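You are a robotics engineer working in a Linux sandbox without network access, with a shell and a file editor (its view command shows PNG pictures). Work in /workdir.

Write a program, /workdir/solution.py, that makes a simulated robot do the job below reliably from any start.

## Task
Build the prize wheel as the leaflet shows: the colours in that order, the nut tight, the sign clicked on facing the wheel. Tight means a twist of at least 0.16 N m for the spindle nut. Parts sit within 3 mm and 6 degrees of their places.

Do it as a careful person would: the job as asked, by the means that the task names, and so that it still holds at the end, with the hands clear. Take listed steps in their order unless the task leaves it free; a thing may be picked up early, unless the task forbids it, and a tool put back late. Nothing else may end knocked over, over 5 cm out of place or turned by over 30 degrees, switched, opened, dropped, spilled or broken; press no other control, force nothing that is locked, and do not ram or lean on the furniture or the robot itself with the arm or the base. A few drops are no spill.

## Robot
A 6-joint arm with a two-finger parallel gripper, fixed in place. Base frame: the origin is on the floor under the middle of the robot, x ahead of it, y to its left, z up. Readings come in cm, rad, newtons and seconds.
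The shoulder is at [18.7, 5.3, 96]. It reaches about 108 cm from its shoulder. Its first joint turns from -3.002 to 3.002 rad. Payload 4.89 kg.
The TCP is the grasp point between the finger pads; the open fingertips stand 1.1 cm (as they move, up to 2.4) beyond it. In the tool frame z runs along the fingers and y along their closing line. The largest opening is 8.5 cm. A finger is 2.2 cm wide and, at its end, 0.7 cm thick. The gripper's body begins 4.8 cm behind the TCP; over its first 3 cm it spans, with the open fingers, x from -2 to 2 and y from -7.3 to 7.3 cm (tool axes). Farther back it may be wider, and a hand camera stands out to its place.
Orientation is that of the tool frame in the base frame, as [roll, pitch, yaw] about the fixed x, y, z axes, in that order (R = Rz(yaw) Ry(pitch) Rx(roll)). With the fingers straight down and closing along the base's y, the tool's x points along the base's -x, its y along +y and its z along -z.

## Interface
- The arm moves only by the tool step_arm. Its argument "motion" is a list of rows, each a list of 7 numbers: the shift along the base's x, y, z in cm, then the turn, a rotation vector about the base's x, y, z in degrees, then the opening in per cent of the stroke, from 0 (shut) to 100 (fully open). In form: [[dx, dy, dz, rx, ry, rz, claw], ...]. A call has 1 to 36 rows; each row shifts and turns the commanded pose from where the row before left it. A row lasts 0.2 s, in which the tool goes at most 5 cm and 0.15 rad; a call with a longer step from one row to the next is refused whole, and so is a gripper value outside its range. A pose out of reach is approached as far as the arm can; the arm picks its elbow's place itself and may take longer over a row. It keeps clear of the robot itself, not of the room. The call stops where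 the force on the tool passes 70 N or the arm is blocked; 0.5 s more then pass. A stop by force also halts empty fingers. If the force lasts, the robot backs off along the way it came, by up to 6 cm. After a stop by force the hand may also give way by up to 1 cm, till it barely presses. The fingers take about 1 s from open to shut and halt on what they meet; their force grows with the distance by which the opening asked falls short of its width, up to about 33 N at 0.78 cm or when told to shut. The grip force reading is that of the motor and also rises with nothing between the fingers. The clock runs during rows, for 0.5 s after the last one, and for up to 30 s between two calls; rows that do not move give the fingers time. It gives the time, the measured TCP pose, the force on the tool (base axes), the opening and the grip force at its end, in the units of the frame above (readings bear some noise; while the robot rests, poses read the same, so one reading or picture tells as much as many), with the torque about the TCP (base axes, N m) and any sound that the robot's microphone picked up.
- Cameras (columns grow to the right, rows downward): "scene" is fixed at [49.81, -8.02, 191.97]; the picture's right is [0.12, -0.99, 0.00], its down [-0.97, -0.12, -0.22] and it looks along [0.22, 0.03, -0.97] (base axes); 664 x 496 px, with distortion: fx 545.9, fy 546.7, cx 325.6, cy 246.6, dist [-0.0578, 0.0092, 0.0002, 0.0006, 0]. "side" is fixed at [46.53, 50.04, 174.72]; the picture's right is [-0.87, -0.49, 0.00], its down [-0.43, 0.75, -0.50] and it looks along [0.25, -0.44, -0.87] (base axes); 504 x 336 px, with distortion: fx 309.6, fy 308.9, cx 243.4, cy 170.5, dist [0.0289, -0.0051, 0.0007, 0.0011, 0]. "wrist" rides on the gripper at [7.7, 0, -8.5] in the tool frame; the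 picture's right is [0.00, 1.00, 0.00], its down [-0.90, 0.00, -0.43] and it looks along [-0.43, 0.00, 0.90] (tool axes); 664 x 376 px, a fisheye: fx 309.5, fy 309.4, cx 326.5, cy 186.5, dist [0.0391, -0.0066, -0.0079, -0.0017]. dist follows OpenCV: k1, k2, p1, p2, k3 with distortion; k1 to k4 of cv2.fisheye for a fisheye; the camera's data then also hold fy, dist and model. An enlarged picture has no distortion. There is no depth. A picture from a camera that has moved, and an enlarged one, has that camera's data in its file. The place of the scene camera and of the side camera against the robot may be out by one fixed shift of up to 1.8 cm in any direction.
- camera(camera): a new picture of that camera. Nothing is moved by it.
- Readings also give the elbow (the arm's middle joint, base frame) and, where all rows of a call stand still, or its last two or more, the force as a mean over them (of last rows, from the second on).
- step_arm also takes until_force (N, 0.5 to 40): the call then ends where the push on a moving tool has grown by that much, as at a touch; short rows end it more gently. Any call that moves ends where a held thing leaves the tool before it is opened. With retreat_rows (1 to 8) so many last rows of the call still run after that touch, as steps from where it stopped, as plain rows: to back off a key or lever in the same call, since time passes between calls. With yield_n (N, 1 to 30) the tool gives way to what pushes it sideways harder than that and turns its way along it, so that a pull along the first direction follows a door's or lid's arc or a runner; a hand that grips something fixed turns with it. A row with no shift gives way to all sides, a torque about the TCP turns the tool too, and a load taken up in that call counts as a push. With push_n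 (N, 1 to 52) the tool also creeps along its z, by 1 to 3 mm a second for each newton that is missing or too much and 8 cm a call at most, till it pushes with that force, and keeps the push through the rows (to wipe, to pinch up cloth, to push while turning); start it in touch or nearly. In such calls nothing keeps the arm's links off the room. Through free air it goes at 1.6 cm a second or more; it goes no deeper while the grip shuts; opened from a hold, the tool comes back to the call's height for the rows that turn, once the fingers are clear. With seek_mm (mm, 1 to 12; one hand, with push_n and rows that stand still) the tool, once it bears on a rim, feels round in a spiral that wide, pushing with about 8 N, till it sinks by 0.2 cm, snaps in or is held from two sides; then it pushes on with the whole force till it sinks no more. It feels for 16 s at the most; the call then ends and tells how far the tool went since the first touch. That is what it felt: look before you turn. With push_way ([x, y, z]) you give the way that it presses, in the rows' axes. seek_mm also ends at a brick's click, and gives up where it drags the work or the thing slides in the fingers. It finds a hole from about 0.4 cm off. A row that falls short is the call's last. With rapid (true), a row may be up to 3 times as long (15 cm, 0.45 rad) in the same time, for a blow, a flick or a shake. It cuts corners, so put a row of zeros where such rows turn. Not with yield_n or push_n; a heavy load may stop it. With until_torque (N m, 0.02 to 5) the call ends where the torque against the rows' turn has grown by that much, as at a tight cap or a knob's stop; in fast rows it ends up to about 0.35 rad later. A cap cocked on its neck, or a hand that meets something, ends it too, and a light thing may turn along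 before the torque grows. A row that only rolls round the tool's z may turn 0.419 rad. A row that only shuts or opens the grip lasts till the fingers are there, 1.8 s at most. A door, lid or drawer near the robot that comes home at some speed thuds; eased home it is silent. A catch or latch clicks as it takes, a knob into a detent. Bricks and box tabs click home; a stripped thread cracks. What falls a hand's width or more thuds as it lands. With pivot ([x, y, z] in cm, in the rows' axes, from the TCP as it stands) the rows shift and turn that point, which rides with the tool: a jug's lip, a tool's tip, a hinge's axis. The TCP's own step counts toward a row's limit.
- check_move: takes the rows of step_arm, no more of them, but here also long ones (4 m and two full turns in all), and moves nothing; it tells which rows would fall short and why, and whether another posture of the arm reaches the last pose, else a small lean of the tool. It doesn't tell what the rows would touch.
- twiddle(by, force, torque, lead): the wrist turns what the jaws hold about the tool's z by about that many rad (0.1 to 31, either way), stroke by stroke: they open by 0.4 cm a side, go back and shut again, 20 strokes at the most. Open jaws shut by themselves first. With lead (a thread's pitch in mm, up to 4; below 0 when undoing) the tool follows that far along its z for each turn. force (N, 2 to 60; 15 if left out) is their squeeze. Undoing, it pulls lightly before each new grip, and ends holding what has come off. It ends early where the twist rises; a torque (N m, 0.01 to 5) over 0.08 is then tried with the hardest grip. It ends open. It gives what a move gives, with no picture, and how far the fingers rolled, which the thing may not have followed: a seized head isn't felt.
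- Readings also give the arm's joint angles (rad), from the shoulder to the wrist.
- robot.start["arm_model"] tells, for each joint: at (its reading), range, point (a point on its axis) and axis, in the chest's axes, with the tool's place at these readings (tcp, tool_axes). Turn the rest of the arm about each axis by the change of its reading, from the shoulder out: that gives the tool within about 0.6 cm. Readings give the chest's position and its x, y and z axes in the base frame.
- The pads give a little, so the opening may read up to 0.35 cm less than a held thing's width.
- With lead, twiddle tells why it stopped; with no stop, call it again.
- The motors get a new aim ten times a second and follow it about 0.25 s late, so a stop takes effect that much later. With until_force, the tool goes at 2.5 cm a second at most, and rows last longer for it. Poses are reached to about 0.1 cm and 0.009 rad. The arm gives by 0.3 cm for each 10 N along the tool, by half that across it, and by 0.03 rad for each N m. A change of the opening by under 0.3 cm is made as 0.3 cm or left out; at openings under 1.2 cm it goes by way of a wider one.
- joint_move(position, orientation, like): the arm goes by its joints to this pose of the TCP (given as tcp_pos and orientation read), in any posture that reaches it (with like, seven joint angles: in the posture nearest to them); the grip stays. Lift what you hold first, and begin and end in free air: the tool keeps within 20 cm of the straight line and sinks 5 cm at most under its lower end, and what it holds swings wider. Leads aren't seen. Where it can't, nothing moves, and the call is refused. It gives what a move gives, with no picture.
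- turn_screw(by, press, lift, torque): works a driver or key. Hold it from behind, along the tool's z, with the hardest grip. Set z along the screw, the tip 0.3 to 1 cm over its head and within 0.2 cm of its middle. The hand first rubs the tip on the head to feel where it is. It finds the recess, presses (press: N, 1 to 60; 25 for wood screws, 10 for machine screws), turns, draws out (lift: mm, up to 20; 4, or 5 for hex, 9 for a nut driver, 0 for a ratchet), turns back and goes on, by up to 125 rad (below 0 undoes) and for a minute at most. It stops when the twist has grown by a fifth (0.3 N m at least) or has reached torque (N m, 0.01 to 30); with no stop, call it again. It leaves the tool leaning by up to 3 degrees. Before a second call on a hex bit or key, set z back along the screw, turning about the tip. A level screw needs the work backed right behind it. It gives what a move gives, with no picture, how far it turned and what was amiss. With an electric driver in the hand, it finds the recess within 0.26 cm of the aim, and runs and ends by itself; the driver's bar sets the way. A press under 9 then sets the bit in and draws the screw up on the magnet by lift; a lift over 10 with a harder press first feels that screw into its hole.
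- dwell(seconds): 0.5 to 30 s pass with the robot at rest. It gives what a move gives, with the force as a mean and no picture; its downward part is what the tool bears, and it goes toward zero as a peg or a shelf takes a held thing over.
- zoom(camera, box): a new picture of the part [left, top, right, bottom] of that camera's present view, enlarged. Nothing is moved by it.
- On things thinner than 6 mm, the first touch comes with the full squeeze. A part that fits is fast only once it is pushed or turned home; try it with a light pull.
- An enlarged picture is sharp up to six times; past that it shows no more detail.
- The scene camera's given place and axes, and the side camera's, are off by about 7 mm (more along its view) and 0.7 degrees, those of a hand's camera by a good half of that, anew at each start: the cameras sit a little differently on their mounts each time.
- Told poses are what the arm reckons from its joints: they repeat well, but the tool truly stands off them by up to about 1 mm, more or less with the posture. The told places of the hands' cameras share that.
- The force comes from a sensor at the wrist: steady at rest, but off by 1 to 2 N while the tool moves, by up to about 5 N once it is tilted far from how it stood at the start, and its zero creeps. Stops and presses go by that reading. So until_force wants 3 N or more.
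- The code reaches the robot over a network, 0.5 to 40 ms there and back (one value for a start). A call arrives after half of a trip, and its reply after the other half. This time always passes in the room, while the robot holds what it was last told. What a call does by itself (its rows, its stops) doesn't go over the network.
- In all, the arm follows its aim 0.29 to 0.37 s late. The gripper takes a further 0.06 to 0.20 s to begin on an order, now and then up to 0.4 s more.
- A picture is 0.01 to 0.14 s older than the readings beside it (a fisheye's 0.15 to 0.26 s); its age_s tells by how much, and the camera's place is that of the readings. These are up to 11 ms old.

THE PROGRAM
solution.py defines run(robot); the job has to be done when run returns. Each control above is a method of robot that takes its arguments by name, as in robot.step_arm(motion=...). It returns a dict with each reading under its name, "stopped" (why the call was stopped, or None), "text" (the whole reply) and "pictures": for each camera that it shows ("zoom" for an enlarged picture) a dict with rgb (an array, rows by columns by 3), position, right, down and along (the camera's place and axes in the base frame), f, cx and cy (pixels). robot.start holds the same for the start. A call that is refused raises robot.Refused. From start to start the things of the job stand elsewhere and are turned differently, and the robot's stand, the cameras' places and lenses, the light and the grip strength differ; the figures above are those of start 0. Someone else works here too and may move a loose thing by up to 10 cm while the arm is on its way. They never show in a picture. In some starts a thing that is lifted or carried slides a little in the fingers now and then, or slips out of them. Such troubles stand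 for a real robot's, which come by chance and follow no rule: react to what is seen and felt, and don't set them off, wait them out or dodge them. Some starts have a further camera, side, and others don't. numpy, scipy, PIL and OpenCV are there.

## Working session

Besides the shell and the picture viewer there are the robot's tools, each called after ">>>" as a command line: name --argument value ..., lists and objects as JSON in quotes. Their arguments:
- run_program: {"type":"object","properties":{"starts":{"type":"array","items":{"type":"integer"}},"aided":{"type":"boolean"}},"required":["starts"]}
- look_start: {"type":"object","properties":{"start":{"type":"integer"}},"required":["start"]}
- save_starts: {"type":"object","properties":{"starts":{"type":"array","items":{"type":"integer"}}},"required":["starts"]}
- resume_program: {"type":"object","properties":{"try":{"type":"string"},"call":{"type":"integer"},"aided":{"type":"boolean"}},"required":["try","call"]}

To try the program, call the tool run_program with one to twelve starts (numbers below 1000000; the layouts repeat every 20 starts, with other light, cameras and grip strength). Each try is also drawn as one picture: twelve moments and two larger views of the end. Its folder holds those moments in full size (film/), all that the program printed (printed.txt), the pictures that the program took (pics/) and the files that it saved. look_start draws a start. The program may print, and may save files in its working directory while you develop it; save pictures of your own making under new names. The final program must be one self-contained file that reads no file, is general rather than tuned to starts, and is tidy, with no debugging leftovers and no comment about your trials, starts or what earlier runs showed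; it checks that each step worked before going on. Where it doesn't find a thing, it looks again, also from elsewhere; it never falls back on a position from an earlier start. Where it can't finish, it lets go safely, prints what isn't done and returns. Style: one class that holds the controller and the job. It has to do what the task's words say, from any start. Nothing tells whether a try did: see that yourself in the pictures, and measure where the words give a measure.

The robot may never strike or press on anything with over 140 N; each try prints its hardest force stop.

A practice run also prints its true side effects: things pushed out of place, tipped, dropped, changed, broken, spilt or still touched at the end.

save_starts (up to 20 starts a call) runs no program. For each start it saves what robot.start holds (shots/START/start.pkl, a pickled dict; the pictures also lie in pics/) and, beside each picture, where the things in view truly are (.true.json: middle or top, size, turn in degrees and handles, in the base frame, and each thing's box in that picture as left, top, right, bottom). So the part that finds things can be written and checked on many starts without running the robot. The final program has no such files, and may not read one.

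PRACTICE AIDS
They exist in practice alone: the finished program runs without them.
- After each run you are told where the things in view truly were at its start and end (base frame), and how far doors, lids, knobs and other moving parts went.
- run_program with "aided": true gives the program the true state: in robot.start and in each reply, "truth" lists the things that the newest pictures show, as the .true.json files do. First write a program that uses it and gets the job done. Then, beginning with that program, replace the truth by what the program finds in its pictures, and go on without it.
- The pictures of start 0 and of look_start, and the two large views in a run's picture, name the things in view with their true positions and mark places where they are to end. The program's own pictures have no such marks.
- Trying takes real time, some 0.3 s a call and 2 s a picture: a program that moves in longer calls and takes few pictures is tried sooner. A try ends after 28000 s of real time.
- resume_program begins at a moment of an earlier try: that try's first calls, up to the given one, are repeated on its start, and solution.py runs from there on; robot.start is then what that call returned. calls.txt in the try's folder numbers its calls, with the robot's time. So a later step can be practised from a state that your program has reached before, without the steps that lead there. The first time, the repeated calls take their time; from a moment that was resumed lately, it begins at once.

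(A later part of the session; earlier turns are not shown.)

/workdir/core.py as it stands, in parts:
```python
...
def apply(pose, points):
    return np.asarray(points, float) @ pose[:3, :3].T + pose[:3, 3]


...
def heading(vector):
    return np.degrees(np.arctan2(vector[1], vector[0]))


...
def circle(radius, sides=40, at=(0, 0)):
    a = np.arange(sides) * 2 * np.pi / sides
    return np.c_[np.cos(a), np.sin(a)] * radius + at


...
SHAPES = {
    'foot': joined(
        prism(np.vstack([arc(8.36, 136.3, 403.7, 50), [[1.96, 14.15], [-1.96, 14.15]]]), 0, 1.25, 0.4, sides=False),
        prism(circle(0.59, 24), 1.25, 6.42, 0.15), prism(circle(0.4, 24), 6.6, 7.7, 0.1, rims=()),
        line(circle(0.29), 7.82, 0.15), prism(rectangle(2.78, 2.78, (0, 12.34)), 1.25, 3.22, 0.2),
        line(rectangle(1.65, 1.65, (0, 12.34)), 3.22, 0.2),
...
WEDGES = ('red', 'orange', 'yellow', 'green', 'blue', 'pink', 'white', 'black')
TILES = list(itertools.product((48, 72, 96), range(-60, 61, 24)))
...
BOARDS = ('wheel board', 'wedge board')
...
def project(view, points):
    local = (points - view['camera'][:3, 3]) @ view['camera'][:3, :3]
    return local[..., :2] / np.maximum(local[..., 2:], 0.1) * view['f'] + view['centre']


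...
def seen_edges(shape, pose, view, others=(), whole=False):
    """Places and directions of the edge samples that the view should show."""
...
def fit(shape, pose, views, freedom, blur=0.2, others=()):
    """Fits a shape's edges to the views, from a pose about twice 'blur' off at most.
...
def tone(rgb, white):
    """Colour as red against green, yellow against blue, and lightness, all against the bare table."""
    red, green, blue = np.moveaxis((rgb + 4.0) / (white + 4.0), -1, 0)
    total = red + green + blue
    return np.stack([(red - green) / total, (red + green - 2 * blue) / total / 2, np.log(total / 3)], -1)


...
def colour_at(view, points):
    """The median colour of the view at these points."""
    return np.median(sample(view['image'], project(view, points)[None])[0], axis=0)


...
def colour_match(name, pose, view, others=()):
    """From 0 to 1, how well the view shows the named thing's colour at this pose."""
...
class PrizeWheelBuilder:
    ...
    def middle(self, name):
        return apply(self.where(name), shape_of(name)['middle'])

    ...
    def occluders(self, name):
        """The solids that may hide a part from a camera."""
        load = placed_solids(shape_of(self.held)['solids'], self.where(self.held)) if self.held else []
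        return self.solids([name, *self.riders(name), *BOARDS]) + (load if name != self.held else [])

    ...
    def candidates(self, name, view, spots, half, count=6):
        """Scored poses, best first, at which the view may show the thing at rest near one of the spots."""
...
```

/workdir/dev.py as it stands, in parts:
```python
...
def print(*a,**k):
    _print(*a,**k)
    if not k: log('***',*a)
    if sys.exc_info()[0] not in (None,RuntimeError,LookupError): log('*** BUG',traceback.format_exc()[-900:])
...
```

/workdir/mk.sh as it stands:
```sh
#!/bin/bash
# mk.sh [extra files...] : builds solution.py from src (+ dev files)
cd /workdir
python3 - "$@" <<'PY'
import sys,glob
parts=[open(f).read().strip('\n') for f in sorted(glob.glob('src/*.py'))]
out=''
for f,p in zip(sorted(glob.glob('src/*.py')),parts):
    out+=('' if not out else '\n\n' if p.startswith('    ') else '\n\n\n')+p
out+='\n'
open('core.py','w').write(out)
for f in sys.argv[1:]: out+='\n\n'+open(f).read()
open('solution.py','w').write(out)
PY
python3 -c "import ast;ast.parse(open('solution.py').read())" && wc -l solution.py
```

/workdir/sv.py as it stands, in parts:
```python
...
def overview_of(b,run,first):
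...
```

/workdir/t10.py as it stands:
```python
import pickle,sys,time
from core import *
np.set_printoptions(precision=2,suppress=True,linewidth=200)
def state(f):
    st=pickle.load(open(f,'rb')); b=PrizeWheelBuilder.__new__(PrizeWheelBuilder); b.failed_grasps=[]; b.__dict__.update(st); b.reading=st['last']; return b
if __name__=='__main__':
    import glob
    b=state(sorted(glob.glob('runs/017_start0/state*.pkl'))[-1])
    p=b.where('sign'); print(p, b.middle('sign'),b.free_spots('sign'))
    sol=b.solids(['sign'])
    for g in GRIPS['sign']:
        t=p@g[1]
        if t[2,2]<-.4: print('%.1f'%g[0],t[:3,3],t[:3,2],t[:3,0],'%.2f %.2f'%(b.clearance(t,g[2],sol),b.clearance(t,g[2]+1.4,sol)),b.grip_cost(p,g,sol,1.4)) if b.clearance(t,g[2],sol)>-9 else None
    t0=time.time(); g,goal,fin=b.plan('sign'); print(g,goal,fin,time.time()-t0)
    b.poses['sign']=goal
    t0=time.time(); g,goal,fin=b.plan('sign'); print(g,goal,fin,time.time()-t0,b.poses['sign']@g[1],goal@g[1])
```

View /workdir/v/b.jpg

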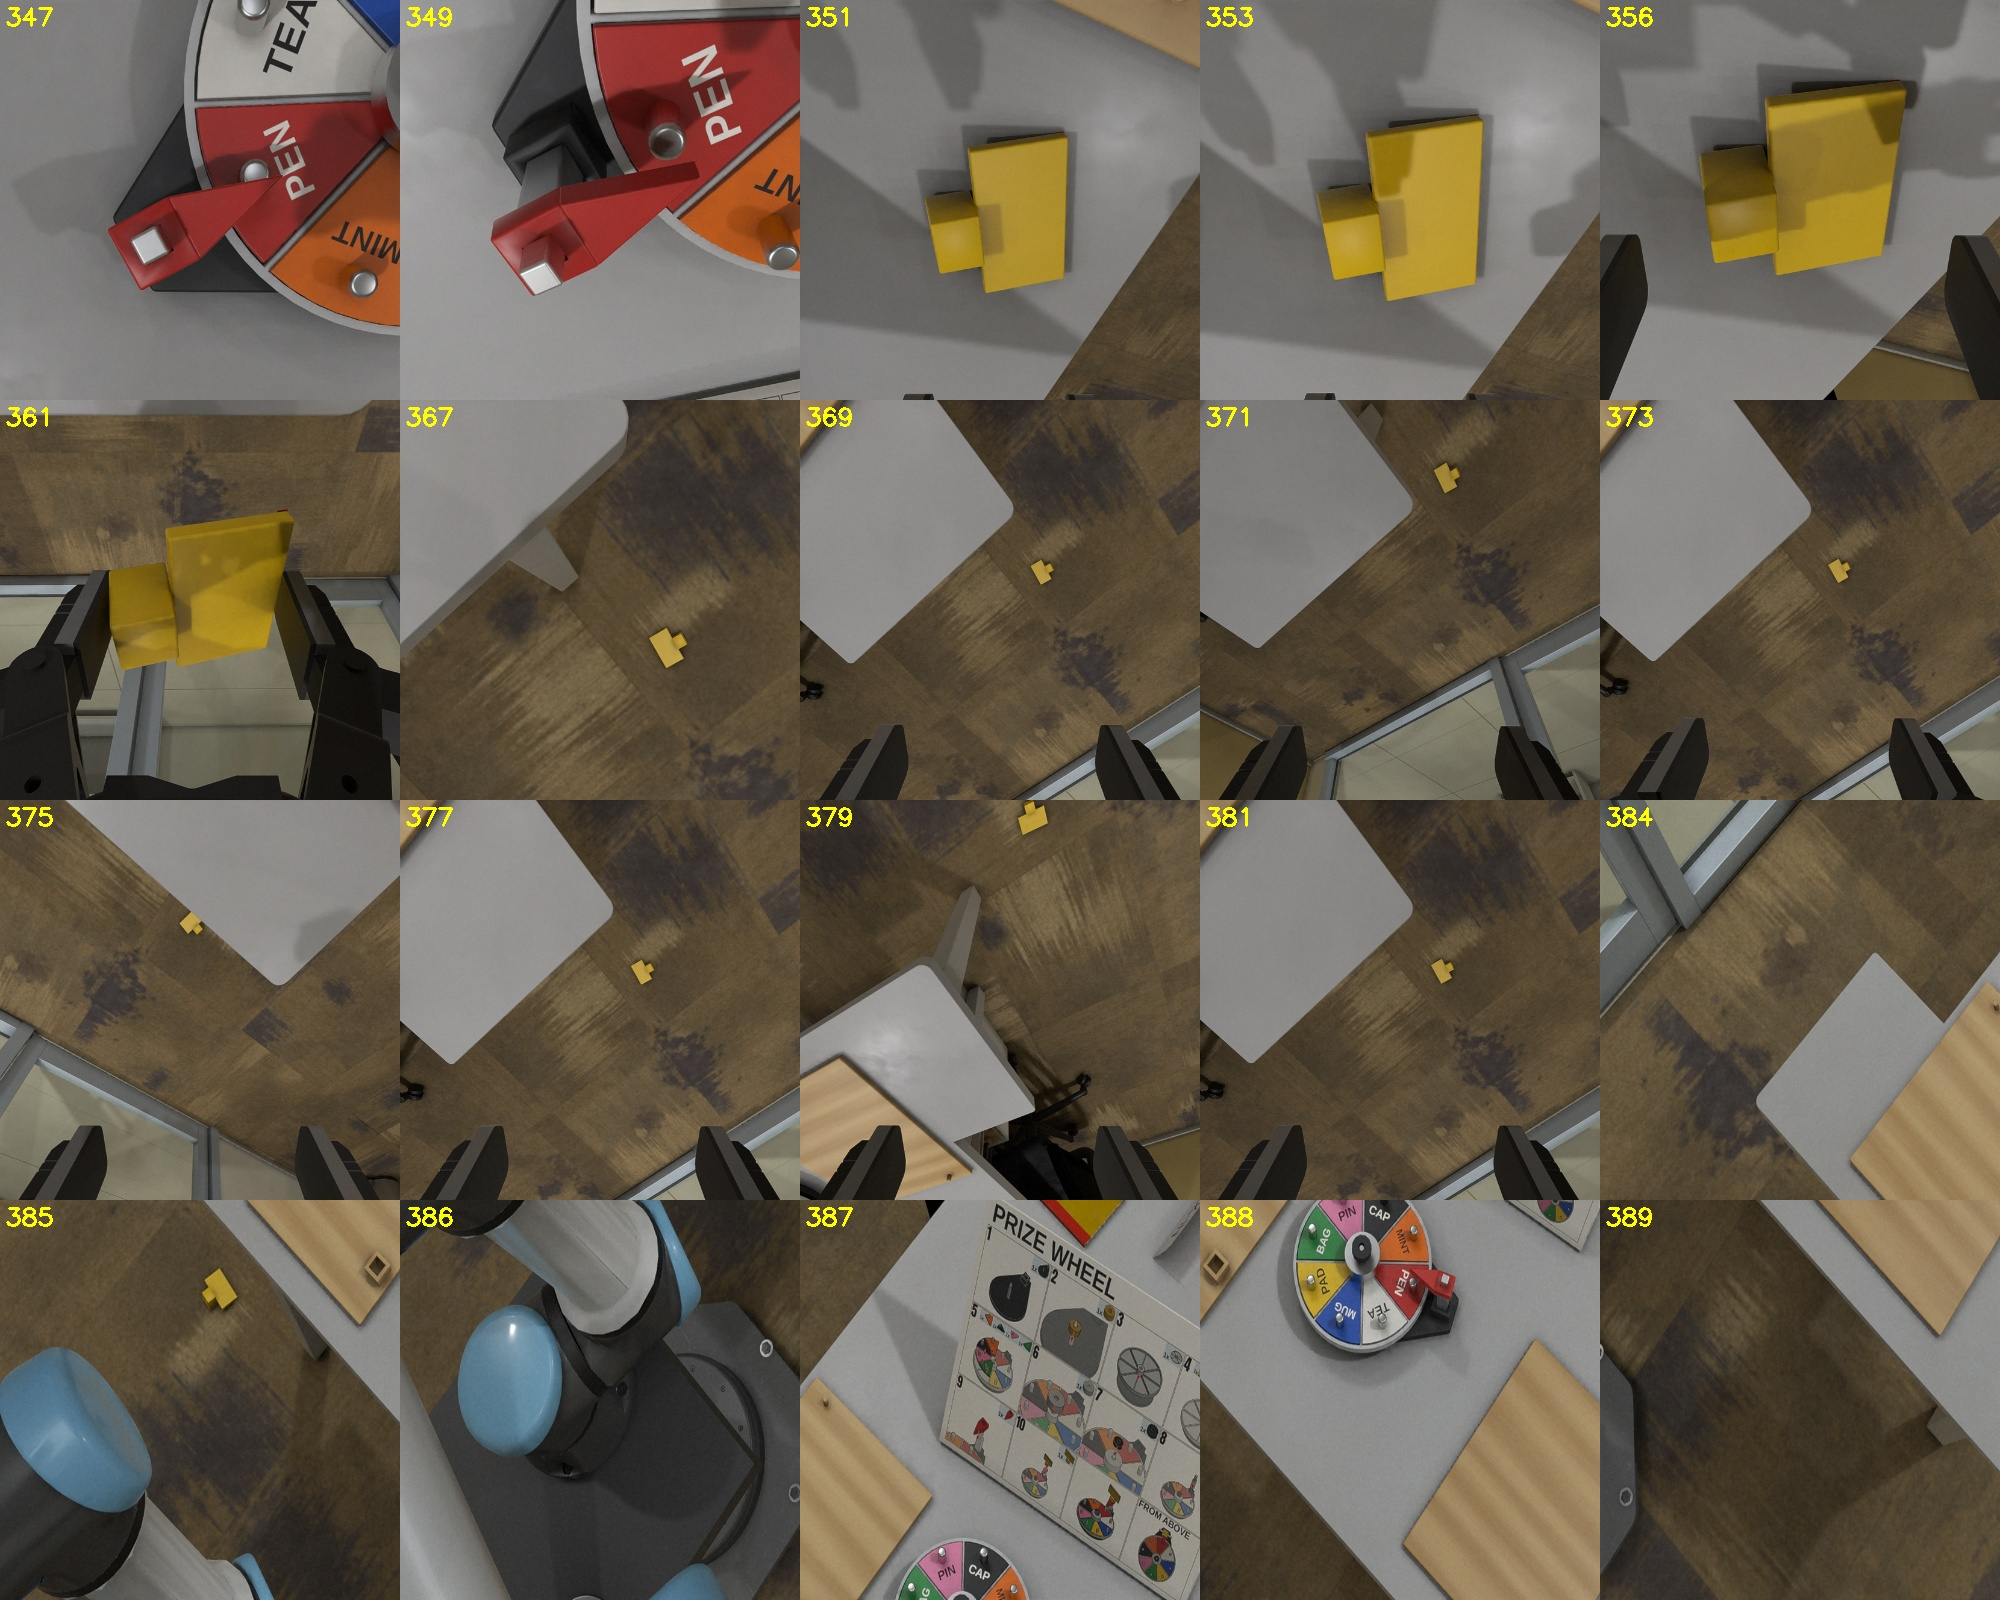

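```bash
cd /workdir && cat sv.py rv.py; cat e29.py; cat t36.py | head -50; cat ed.py
```

```text
from rv import *
def overview_of(b,run,first):
    zs=[int(l.split()[0]) for l in open(run+'/calls.txt') if l.split()[-1]=='zoom']
    fs=sorted(glob.glob(run+'/pics/*zoom.png')); lens=json.load(open(run+'/pics/000_scene.json'))
    size, scale = np.array([664,496]), 2.8
    size=np.array(Image.open(run+'/pics/000_scene.png').size)
    whole = dict(rgb=None, f=lens['f'] * scale, cx=lens['cx'] * scale, cy=lens['cy'] * scale)
    canvas = np.zeros((*(size[::-1] * scale).astype(int), 3), np.uint8)
    for c in range(first,first+9):
        f=fs[zs.index(c)]; tile=json.load(open(f[:-3]+'json')); tile['rgb']=np.array(Image.open(f).convert('RGB'))
        ratio = whole['f'] / tile['f']
        warp = np.array([[ratio, 0, whole['cx'] - ratio * tile['cx']], [0, ratio, whole['cy'] - ratio * tile['cy']]])
        cv2.warpAffine(tile['rgb'], warp, canvas.shape[1::-1], canvas, cv2.INTER_LINEAR, cv2.BORDER_TRANSPARENT)
    return make_view(dict(whole, rgb=canvas), b.lens_error['scene'] @ camera_pose(lens), b.white['scene'])
if __name__=='__main__':
    run='runs/035_start41'; b=state(run+'/state039.pkl'); v=overview_of(b,run,31)
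    b.poses.pop('post'); b.poses.pop('nut'); b.poses.pop('cover')
    im=v['image'].astype(np.uint8).copy()
    for sc,p in b.candidates('cover',v,TILES,12,10):
        print('%.2f'%sc,apply(p,SHAPES['cover']['middle']),tilt(p))
        for x,y in project(v,seen_edges(SHAPES['cover'],p,v)[0]): cv2.circle(im,(int(x),int(y)),1,(255,0,255),-1)
    cv2.imwrite('a.jpg',cv2.resize(im[...,::-1],None,fx=.7,fy=.7,interpolation=cv2.INTER_AREA))
from t10 import *
import json,glob,os
from PIL import Image
def view_of(b,run,call,gap=2.2):
    zs=[int(l.split()[0]) for l in open(run+'/calls.txt') if l.split()[-1]=='zoom']
    fs=sorted(glob.glob(run+'/pics/*zoom.png')); f=fs[zs.index(call)]
    p=json.load(open(f[:-3]+'json')); p['rgb']=np.array(Image.open(f).convert('RGB'))
    tool=camera_pose(p)@inverse(b.mount); balls=hand_balls(gap); balls[:,:3]=apply(tool,balls[:,:3])
    return dict(make_view(p,b.wrist_camera(tool),b.white['wrist'],balls),tool=tool)
def parts(b,name,views):
    sc,pose=b.settle(name,b.where(name),views); shape=b.model(name); others=b.occluders(name)
    sup=fit(shape,pose,views,[1e-3]*4,0.02,others)[1]
    shown=max(len(seen_edges(shape,pose,v,others)[0])/len(seen_edges(shape,pose,v,whole=True)[0]) for v in views)
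    peg=fit(PEG,pose,views,[0.01]*4,0.03,others+placed_solids(shape['solids'][:1],pose))[1] if name in WEDGES else None
    tones=[tone(colour_at(v,shown_spots(shape_of(name),pose,v['camera'][:3,3])[0][shown_spots(shape_of(name),pose,v['camera'][:3,3])[1]>.1]),v['white']) for v in views]
    print(name,'%.2f'%sc,'sup',sup,'shown %.2f'%shown,'col',np.array([colour_match(name,pose,v,others) for v in views]),'peg',peg,tones[0])
if __name__=='__main__':
  import re
  for run in sorted(glob.glob('runs/032_start*')):
    for l in open(run+'/log.txt'):
        m=re.search(r'#(\d+) located (\w+) (0\.[56]\d)',l)
        if m and m[2]!='foot':
            n=int(m[1]); f=run+'/state%03d.pkl'%(n-4)
            if not os.path.exists(f): continue
            b=state(f); parts(b,m[2],[view_of(b,run,n-2),view_of(b,run,n)])
def run(robot):
    b=begin(robot); b.persist(b.survey,3); b.dump(); log('leaflet',b.middle('leaflet'),'boards',b.middle(BOARDS[0]),b.middle(BOARDS[1]))
from sv import *
for run in sorted(glob.glob('runs/048*')):
    b=state(glob.glob(run+'/state*.pkl')[0]); n=len(open(run+'/calls.txt').readlines()); zs=[int(l.split()[0]) for l in open(run+'/calls.txt') if l.split()[-1]=='zoom']
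    w=view_of(b,run,zs[-2],8.5); sh=SHAPES['leaflet']
    fits=sorted([fit(sh,b.where('leaflet')@frame(a*X),[w],(2,.7,1,3),.6) for a in np.arange(-12,13,1.5)],key=lambda f:-f[1][0])
    print(run,[(round(float(f[1][0]),2),round(float(sector_colours(w,f[0],colour_at(w,apply(f[0],sh['spots'])))[1]),1)) for f in fits])
def sub(f,a,b,n=1):
    s=open(f).read(); assert a in s,(f,a); open(f,'w').write(s.replace(a,b,n))
def between(f,a,b,new):
    s=open(f).read(); i=s.index(a); j=s.index(b,i) if b else len(s); open(f,'w').write(s[:i]+new+s[j:])
G,M,V,A,F,H,J=['src/%s.py'%n for n in('10_geometry','20_models','30_vision','40_arm','50_find','60_handle','70_job')]
```

```bash
cd /workdir && cat dev.py | head -130; sed -n '1,50p' runs/053_start1431/calls.txt | tr '\n' ';'
```

```text
import pickle, time, sys, traceback
TN={'prize wheel foot':'foot','spinning wheel':'wheel','bearing collar':'collar','hub cover':'cover','spindle nut':'nut','pointer post':'post','pointer arrow':'arrow','prize wheel sign':'sign',**{c+' prize wedge':c for c in WEDGES}}
np.set_printoptions(precision=2,suppress=True,linewidth=200)
LOG=open('log.txt','w')
def log(*a): print(*a,file=LOG,flush=True)
_print=print
def print(*a,**k):
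    _print(*a,**k)
    if not k: log('***',*a)
    if sys.exc_info()[0] not in (None,RuntimeError,LookupError): log('*** BUG',traceback.format_exc()[-900:])
class Spy:
    def __init__(s,r): s.r=r; s.start=r.start; s.Refused=r.Refused; s.n=0; s.truth={}; s.see(r.start); s.last=r.start
    def see(s,rep):
        for t in rep.get('truth') or []:
            if t['name'] in TN: s.truth[TN[t['name']]]=t
    def __getattr__(s,k):
        def call(**a):
            rep=getattr(s.r,k)(**a); s.n+=1; s.see(rep)
            if k not in('zoom','camera','check_move'):
                o={x:y for x,y in a.items() if x!='motion'}
                extra=' '.join(l for l in rep['text'].split('\n') if not l.startswith(STD)).replace('the force on the tool changed by as much as was asked; the commanded pose now lies on the row\'s line, as far along as the tool got','force')[:300]
                if (o and o not in({'until_force':6},{'until_force':12})) or rep['stopped'] or extra:
                    log('   #%d'%s.n,k[:4],' '.join('%s=%s'%x for x in o.items() if x[0]!='push_way'),'p',np.array(rep['tcp_pos']),'f',np.array(rep['ft_force']),'gap',rep['finger_gap'],'|',extra)
            return rep
        return call
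STD=('clock','tcp_pos','orientation','ft_force','torque','finger_','joint','elbow','chest','truth','mean force')
def log_(*a): _print(*a,file=LOG,flush=True)
log=log_
_sc=sector_colours
def sector_colours(*a):
    r=_sc(*a); log('  leaflet doubt %.1f'%r[1]); return r
Core=PrizeWheelBuilder
class Dev(Core):
    def err(s,name):
        t=s.robot.truth.get(name)
        if not t or name not in s.poses: return ''
        return 'err %s tilt %.1f/%d'%(s.middle(name)-t['centre'],tilt(s.where(name)),t['tilt'])
    def snapshot(s,*a):
        s.view=super().snapshot(*a); return s.view
    def shot(s,tag,name,view=None):
        view=view or s.view
        im=np.clip(view['image'],0,255).astype(np.uint8).copy()
        if name in s.poses:
            for x,y in project(view,seen_edges(s.model(name),s.where(name),view,s.occluders(name))[0]): cv2.circle(im,(int(round(x)),int(round(y))),1,(255,0,255),-1)
        cv2.imwrite('d%03d_%s_%s.jpg'%(s.robot.n,tag,name.replace(' ','')),im[...,::-1])
    def refit(s,name,views,freedom,blur=0.15):
        before=s.where(name); sup=fit(s.model(name),before,views,freedom,blur,s.occluders(name))[1]
        ok=super().refit(name,views,freedom,blur); s.shot('refit',name)
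        if not ok or sup[-1]<.7: log('  #%d refit'%s.robot.n,name,ok,sup,s.err(name))
        return ok
    def measure_load(s):
        name=s.held; before=s.where(name)
        try: super().measure_load()
        finally:
            s.shot('load',name); sup=[fit(shape_of(name),p,[s.view],(1e-3,)*4,0.02)[1][0] for p in (before,s.where(name))]
            log('  #%d load'%s.robot.n,name,np.array(sup),'moved',s.middle(name)-apply(before,shape_of(name)['middle']),np.degrees(turn_between(before,s.where(name))).round(1),s.err(name))
    def track(s,name,views):
        before=s.where(name); ok=super().track(name,views); s.shot('track',name)
        sup=fit(s.model(name),s.where(name),views,(1e-3,)*4,0.02,s.occluders(name))[1]
        log('  #%d track'%s.robot.n,name,ok,sup,'moved',s.where(name)[:3,3]-before[:3,3],np.degrees(turn_between(before,s.where(name))).round(1),s.err(name))
        return ok
    def recognise(s,name,view,spot,half):
        ok=super().recognise(name,view,spot,half)
        if not ok or half>2.5: log('  #%d recognise'%s.robot.n,name,ok,spot,half,s.err(name)); s.shot('rec',name,view)
        return ok
    def hunt(s,name,views,spot,half):
        t0=time.time(); ok=super().hunt(name,views,spot,half); log('  #%d hunt'%s.robot.n,name,ok,s.err(name),'%.0fs'%(time.time()-t0)); s.shot('hunt',name,views[0]); return ok
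    def settle(s,*a):
        r=super().settle(*a); s.score=r[0]; return r
    def locate(s,name):
        v=super().locate(name); s.shot('loc',name)
        near=''
        if name!='foot':
            n=s.nearest_seat(name)[1:]
            if n[0]<3: near='aside %.2f above %.2f turn %.1f'%n
        log('  #%d located'%s.robot.n,name,'%.2f'%s.score,s.middle(name).round(1),s.err(name),near)
        return v
    def name_the_sides(s,name,views):
        t=tilt(s.where(name)); super().name_the_sides(name,views)
        if name=='cover' and abs(t-tilt(s.where(name)))>1: log('*** cover flipped',s.err(name))
        if name=='sign' and tilt(s.where(name))<45: s.shot('face',name); log('  lettering %.3f yaw %.0f true %s'%(lettering(s.view,s.where(name)),heading(s.where(name)[:3,0]),s.robot.truth.get(name,{}).get('yaw')))
    def try_seat(s,name,views):
        seat,aside,above,turn=s.nearest_seat(name)
        if aside<1:
            sup=[fit(shape_of(name),p,views,(0.05, 0.02, 0.7, 1.5),0.06,s.occluders(name))[1].mean() for p in (s.where(SEATS[kind(name)][0])@seat,s.where(name))]
        super().try_seat(name,views)
        if aside<1: log('  seat',name,np.array(sup),'before',np.array([aside,above,turn]),'after',np.array(s.nearest_seat(name)[1:]))
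    def plan(s,name):
        t0=time.time(); g,goal,final=super().plan(name)
        if g[0]>.8 or not final: log('  plan',name,final,'price %.2f width %.2f tool tilt %.0f -> %.0f  %.1fs'%(g[0],g[2],angle(-(s.where(name)@g[1])[:3,2],Z),angle(-(goal@g[1])[:3,2],Z),time.time()-t0),goal[:3,3])
        return g,goal,final
    def push_home(s,name,seat):
        ok=super().push_home(name,seat); log('  #%d pushed'%s.robot.n,name,ok,'short %.2f'%s.short); return ok
    def shortfall(s,*a):
        s.short=super().shortfall(*a); return s.short
    def true_up(s):
        s.dump(); r=super().true_up(); log('#%d true_up'%s.robot.n,r,'%.1f'%heading(s.seats['wheel'][1][:3,0])); return r
    def survey(s):
        super().survey(); log('#%d survey table %.2f'%(s.robot.n,s.table),s.order)
        for n in s.robot.truth:
            if n not in s.poses: log('   missing',n)
            elif np.linalg.norm(s.middle(n)-s.robot.truth[n]['centre'])>1.2: log('   ',n,s.err(n))
        return True
    def step(s,name):
        s.dump(); log('#%d step %s t=%.0f'%(s.robot.n,name,s.reading['clock']))
        return super().step(name)
    def dump(s):
        s.lenses={k:dict(v,rgb=v['rgb'].shape) for k,v in s.robot.start['pictures'].items()}; s.last={k:v for k,v in s.reading.items() if k not in('pictures','truth')}
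        pickle.dump({k:v for k,v in s.__dict__.items() if k not in('robot','reading','view','sides','rng')},open('state%03d.pkl'%s.robot.n,'wb'))
    def move(s,poses,pace=4.5,rest=2,**o):
        r=super().move(poses,pace,rest,**o); d=s.aim[:3,3]-s.tool()[:3,3]; a=np.degrees(turn_between(s.tool(),s.aim))
        if rest>=2 and not o and (np.linalg.norm(d)>.15 or np.linalg.norm(a)>.8): log('     #%d aim-tool'%s.robot.n,d,a,len(poses))
        return r
def begin(robot):
    spy=Spy(robot)
    if 'STATE' not in globals(): return Dev(spy)
    import base64
    st=pickle.loads(base64.b64decode(STATE)); b=Dev.__new__(Dev); b.width=0; b.failed_grasps=[]; b.fastened=set(); b.unsure=False; b.sides=itertools.cycle(VIEW_PAIRS); b.__dict__.update(st)
    b.robot=spy; spy.n=CALL; spy.start=dict(robot.start,pictures={k:dict(v,rgb=np.zeros(v['rgb'],np.uint8)) for k,v in st['lenses'].items()})
    if 'tcp_pos' not in robot.start: b.reading=st['last']
    else: b.reading=robot.start
    b.survey=lambda: True
    step=b.step; b.__class__=type('Resumed',(Dev,),dict(survey=lambda s:True,step=lambda s,n: n in s.seats or Dev.step(s,n))); del b.survey
    return b
PrizeWheelBuilder=begin
1 7.9 s step_arm;2 9.5 s step_arm;3 9.5 s zoom;4 9.6 s zoom;5 9.6 s zoom;6 9.7 s zoom;7 9.7 s zoom;8 9.8 s zoom;9 9.8 s zoom;10 9.8 s zoom;11 9.9 s zoom;12 26.4 s step_arm;13 28.2 s step_arm;14 28.2 s zoom;15 28.7 s zoom;16 33.4 s step_arm;17 33.4 s zoom;18 35.3 s step_arm;19 35.4 s zoom;20 38.2 s step_arm;21 38.3 s zoom;22 42.5 s step_arm;23 42.5 s zoom;24 45.6 s step_arm;25 45.6 s zoom;26 49.7 s step_arm;27 49.7 s zoom;28 52.6 s step_arm;29 52.6 s zoom;30 59.7 s step_arm;31 59.7 s zoom;32 62.4 s step_arm;33 62.4 s zoom;34 67.7 s step_arm;35 67.7 s zoom;36 71.2 s step_arm;37 71.3 s zoom;38 79.7 s step_arm;39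 80.8 s step_arm;40 80.8 s zoom;41 80.8 s zoom;42 80.9 s zoom;43 80.9 s zoom;44 81.0 s zoom;45 81.0 s zoom;46 81.0 s zoom;47 81.1 s zoom;48 81.1 s zoom;49 119.0 s step_arm;50 123.8 s step_arm;
```

```bash
cd /workdir && cp solution.py v/solution_051.py && cp -r src v/src_051 && ./mk.sh dev.py e29.py; cat t10.py
```

```text
1786 solution.py
import pickle,sys,time
from core import *
np.set_printoptions(precision=2,suppress=True,linewidth=200)
def state(f):
    st=pickle.load(open(f,'rb')); b=PrizeWheelBuilder.__new__(PrizeWheelBuilder); b.failed_grasps=[]; b.__dict__.update(st); b.reading=st['last']; return b
if __name__=='__main__':
    import glob
    b=state(sorted(glob.glob('runs/017_start0/state*.pkl'))[-1])
    p=b.where('sign'); print(p, b.middle('sign'),b.free_spots('sign'))
    sol=b.solids(['sign'])
    for g in GRIPS['sign']:
        t=p@g[1]
        if t[2,2]<-.4: print('%.1f'%g[0],t[:3,3],t[:3,2],t[:3,0],'%.2f %.2f'%(b.clearance(t,g[2],sol),b.clearance(t,g[2]+1.4,sol)),b.grip_cost(p,g,sol,1.4)) if b.clearance(t,g[2],sol)>-9 else None
    t0=time.time(); g,goal,fin=b.plan('sign'); print(g,goal,fin,time.time()-t0)
    b.poses['sign']=goal
    t0=time.time(); g,goal,fin=b.plan('sign'); print(g,goal,fin,time.time()-t0,b.poses['sign']@g[1],goal@g[1])
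```

>>> run_program --starts '[1431]' --aided true

```text
start 1431: the program ran to its end; ended at 83 s after 48 calls; force stops 0; side effects: none; picture: runs/054_start1431/film.png
truly, at the start (base frame, cm): prize wheel foot middle [75.9, -2.9, 78.9], turned -160.0 degrees; bearing collar middle [70.0, 47.6, 75.8], turned -143.0 degrees; spinning wheel middle [72.6, 24.8, 77.4], turned -90.0 degrees; red prize wedge middle [70.2, -36.2, 77.3], turned -90.0 degrees; white prize wedge middle [83.8, -24.2, 77.3], turned -145.0 degrees; blue prize wedge middle [60.2, -36.2, 77.3], turned -90.0 degrees; yellow prize wedge middle [81.4, -47.2, 77.3], turned 71.0 degrees; green prize wedge middle [67.8, -55.5, 76.4], turned 83.0 degrees; pink prize wedge middle [79.3, -34.4, 77.3], turned -2.0 degrees; black prize wedge middle [70.7, -24.2, 77.3], turned -94.0 degrees; orange prize wedge middle [56.2, -24.7, 77.3], turned -75.0 degrees; hub cover middle [54.2, 16.2, 76.7], turned 61.0 degrees; pointer post middle [61.3, 16.5, 80.2], turned -90.0 degrees; pointer arrow middle [56.9, -56.5, 75.6], turned 145.0 degrees; spindle nut middle [60.3, 3.1, 75.7], turned -74.0 degrees; prize wheel sign middle [93.0, 32.5, 76.0], turned -156.0 degrees
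truly, at the end (base frame, cm): prize wheel foot middle [75.9, -2.9, 78.9], turned -160.0 degrees; bearing collar middle [70.0, 47.6, 75.8], turned -143.0 degrees; spinning wheel middle [72.6, 24.8, 77.4], turned -90.0 degrees; red prize wedge middle [70.2, -36.2, 77.3], turned -90.0 degrees; white prize wedge middle [83.8, -24.2, 77.3], turned -145.0 degrees; blue prize wedge middle [60.2, -36.2, 77.3], turned -90.0 degrees; yellow prize wedge middle [81.4, -47.2, 77.3], turned 71.0 degrees; green prize wedge middle [67.8, -55.5, 76.4], turned 83.0 degrees; pink prize wedge middle [79.3, -34.4, 77.3], turned -2.0 degrees; black prize wedge middle [70.7, -24.2, 77.3], turned -94.0 degrees; orange prize wedge middle [56.2, -24.7, 77.3], turned -75.0 degrees; hub cover middle [54.2, 16.2, 76.7], turned 61.0 degrees; pointer post middle [61.3, 16.5, 80.2], turned -90.0 degrees; pointer arrow middle [56.9, -56.5, 75.6], turned 145.0 degrees; spindle nut middle [60.3, 3.1, 75.7], turned -74.0 degrees; prize wheel sign middle [93.0, 32.5, 76.0], turned -156.0 degrees
```

```bash
cd /workdir && cat runs/054_start1431/log.txt; cat > t37.py <<'E'
from sv import *
run='runs/054_start1431'; b=state(glob.glob(run+'/state*.pkl')[0]); v=overview_of(b,run,40)
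for n in list(b.poses):
    if n not in('wheel','foot','leaflet'): b.poses.pop(n)
b.fixtures=[]
im=v['image'].astype(np.uint8).copy()
for k,(sc,p) in enumerate(b.candidates(BOARDS[0],v,TILES,12)):
    sh=SHAPES['board']; o=b.occluders(BOARDS[0])
    print('%.2f'%sc,p[:3,3],heading(p[:3,0]),fit(sh,p,[v],[1e-3]*4,.02,o)[1],colour_match(BOARDS[0],p,v,o))
    for x,y in project(v,seen_edges(sh,p,v)[0]): cv2.circle(im,(int(x),int(y)),2,[(255,0,255),(0,255,0),(0,0,255),(255,0,0),(0,255,255),(0,0,0)][k],-1)
cv2.imwrite('a.jpg',cv2.resize(im[...,::-1],None,fx=.6,fy=.6,interpolation=cv2.INTER_AREA))
E
python3 t37.py
```

```text
  leaflet doubt 1.3
  #37 located foot 0.66 [75.9 -2.9 78.9] err [ 0.01 -0.03 -0.03] tilt 0.0/0 
#48 survey table 74.99 ['red', 'white', 'blue', 'yellow', 'green', 'pink', 'black', 'orange']
leaflet [102.03  -0.9   88.14] boards [69.77 26.22 75.44] [65.89 66.17 75.44]
0.91 [69.77 26.22 74.99] 0.3431951834422379 [0.91] 1.0
0.66 [65.89 66.17 74.99] 0.18394799103307602 [0.66] 1.0
0.64 [ 70.57 -35.94  74.99] 0.04630399487652711 [0.69] 0.9263630698151187
0.55 [72.72 23.25 74.99] -89.73042627503001 [0.55] 1.0
0.42 [ 62.54 -49.58  74.99] -89.91865386304836 [0.56] 0.762963590134501
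0.40 [ 62.53 -32.99  74.99] -89.94733395841531 [0.51] 0.77993558863338
```

View /workdir/a.jpg

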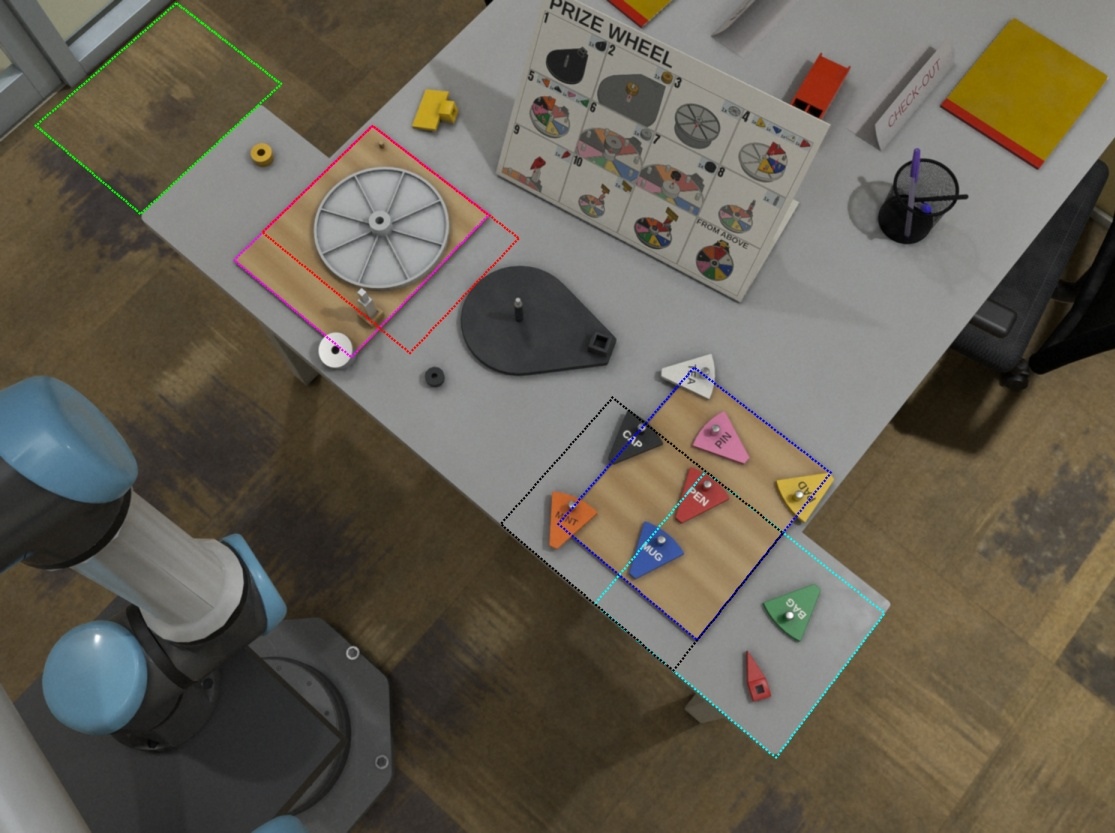

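```bash
cd /workdir && echo "touch-downs with a force stop / without:"; grep -h "until_force=3 " runs/0[345]*/log.txt | grep -c "stopped"; grep "until_force=3 " runs/0[345]*/log.txt | grep -v "stopped" | cut -c1-200; cat > t38.py <<'E'
from sv import *
import re
def first_of(run):
    zs=[int(l.split()[0]) for l in open(run+'/calls.txt') if l.split()[-1]=='zoom']
    firsts=[z for z in zs if all(z+k in zs for k in range(9))]
    return firsts[1]
RUNS=sorted(glob.glob('runs/049*')+glob.glob('runs/050*')+glob.glob('runs/054*'))
def load(run):
    b=state(sorted(glob.glob(run+'/state*.pkl'))[0]); return b,overview_of(b,run,first_of(run))
if __name__=='__main__':
  for run in RUNS:
    b,v=load(run); wedges=np.median([b.middle(w) for w in WEDGES if w in b.poses],0); wheel=b.middle('wheel')
    for n in list(b.poses):
        if n not in('wheel','foot','leaflet'): b.poses.pop(n)
    b.fixtures=[]; out=[]
    for sc,p in b.candidates(BOARDS[0],v,TILES,12):
        t=tone(colour_at(v,apply(p,SHAPES['board']['spots'])),v['white'])
        out.append('%.2f (%.0f,%.0f) L%.2f d%.0f'%(sc,p[0,3],p[1,3],t[2],min(np.linalg.norm((p[:3,3]-q)[:2]) for q in (wedges,wheel))))
    print(run[5:],' | '.join(out[:5]),flush=True)
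E
time python3 t38.py
```

```text
touch-downs with a force stop / without:
64
runs/041_start41/log.txt:   #199 step until_force=3 p [ 14.26  38.37 108.12] f [ 0.1  0.7 -0.3] gap 0.0 | 
049_start200 0.93 (75,26) L-0.26 d3 | 0.73 (75,-36) L-0.24 d0 | 0.61 (43,-51) L-0.82 d36 | 0.50 (78,23) L-0.23 d2 | 0.42 (85,26) L-0.20 d7
049_start205 0.92 (65,31) L-0.24 d3 | 0.83 (66,-31) L-0.19 d5 | 0.80 (60,31) L-0.26 d8 | 0.59 (60,-31) L-0.17 d7 | 0.50 (68,28) L-0.22 d1
049_start207 0.94 (70,16) L-0.28 d3 | 0.65 (73,-45) L-0.26 d0 | 0.60 (95,41) L-0.79 d34 | 0.49 (73,13) L-0.29 d2 | 0.42 (76,-42) L-0.24 d4
049_start208 0.99 (65,16) L-0.30 d3 | 0.80 (63,-46) L-0.15 d4 | 0.80 (60,16) L-0.29 d9 | 0.55 (88,-71) L-0.45 d39 | 0.52 (68,13) L-0.28 d2
049_start209 0.95 (66,35) L-0.26 d3 | 0.86 (65,-26) L-0.18 d0 | 0.73 (60,35) L-0.28 d8 | 0.50 (69,32) L-0.25 d2 | 0.50 (93,-53) L-0.36 d39
049_start210 0.96 (60,26) L-0.27 d3 | 0.91 (60,-36) L-0.21 d0 | 0.57 (63,29) L-0.25 d4 | 0.51 (63,23) L-0.25 d2 | 0.44 (78,-63) L-0.59 d32
049_start212 0.91 (55,20) L-0.31 d3 | 0.61 (54,-40) L-0.24 d1 | 0.51 (58,17) L-0.28 d1 | 0.50 (58,22) L-0.34 d4 | 0.50 (93,-70) L-0.63 d49
049_start213 0.99 (70,36) L-0.24 d3 | 0.79 (71,-26) L-0.21 d4 | 0.50 (73,33) L-0.23 d2 | 0.47 (74,-29) L-0.19 d7 | 0.42 (73,-23) L-0.18 d3
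049_start214 0.92 (70,36) L-0.16 d3 | 0.66 (71,-26) L-0.17 d2 | 0.50 (95,61) L-0.73 d34 | 0.49 (73,33) L-0.16 d2 | 0.25 (62,-39) L-0.15 d18
049_start216 0.96 (75,31) L-0.25 d3 | 0.90 (75,-31) L-0.20 d0 | 0.71 (96,-56) L-0.67 d32 | 0.54 (78,34) L-0.24 d4 | 0.47 (78,28) L-0.24 d2
049_start217 0.98 (60,16) L-0.29 d3 | 0.74 (62,-46) L-0.18 d2 | 0.51 (63,13) L-0.27 d2 | 0.45 (65,-49) L-0.18 d5 | 0.43 (55,-46) L-0.20 d8
049_start219 0.93 (69,25) L-0.25 d3 | 0.78 (71,-36) L-0.34 d3 | 0.55 (72,27) L-0.27 d4 | 0.52 (91,-61) L-0.66 d35 | 0.47 (72,22) L-0.25 d1
050_start208 0.99 (65,16) L-0.30 d3 | 0.80 (63,-46) L-0.15 d4 | 0.80 (60,16) L-0.29 d9 | 0.55 (88,-71) L-0.45 d39 | 0.52 (68,13) L-0.28 d2
050_start24 0.87 (56,31) L-0.31 d3 | 0.77 (55,-31) L-0.29 d3 | 0.52 (59,34) L-0.27 d4 | 0.42 (58,-28) L-0.24 d4 | 0.41 (73,-59) L-0.58 d36
050_start25 0.94 (65,-31) L-0.35 d6 | 0.91 (66,31) L-0.29 d3 | 0.53 (69,34) L-0.26 d4 | 0.52 (69,28) L-0.25 d1
050_start31 0.94 (70,26) L-0.23 d3 | 0.71 (71,-36) L-0.17 d1 | 0.52 (73,23) L-0.21 d2 | 0.51 (39,37) L-0.82 d36 | 0.40 (62,-49) L-0.12 d16
050_start33 0.92 (70,36) L-0.29 d3 | 0.78 (70,-26) L-0.24 d4 | 0.52 (73,39) L-0.25 d4 | 0.50 (73,33) L-0.24 d1 | 0.47 (74,-29) L-0.23 d8
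050_start40 0.92 (75,26) L-0.24 d3 | 0.74 (75,-36) L-0.36 d0 | 0.53 (78,29) L-0.24 d4 | 0.48 (78,23) L-0.24 d2 | 0.44 (85,26) L-0.22 d7
054_start1431 0.91 (70,26) L-0.27 d3 | 0.66 (66,66) L-0.69 d42 | 0.64 (71,-36) L-0.25 d1 | 0.55 (73,23) L-0.25 d2 | 0.42 (63,-50) L-0.15 d17
real	2m0.224s
user	1m59.550s
sys	0m0.306s
```

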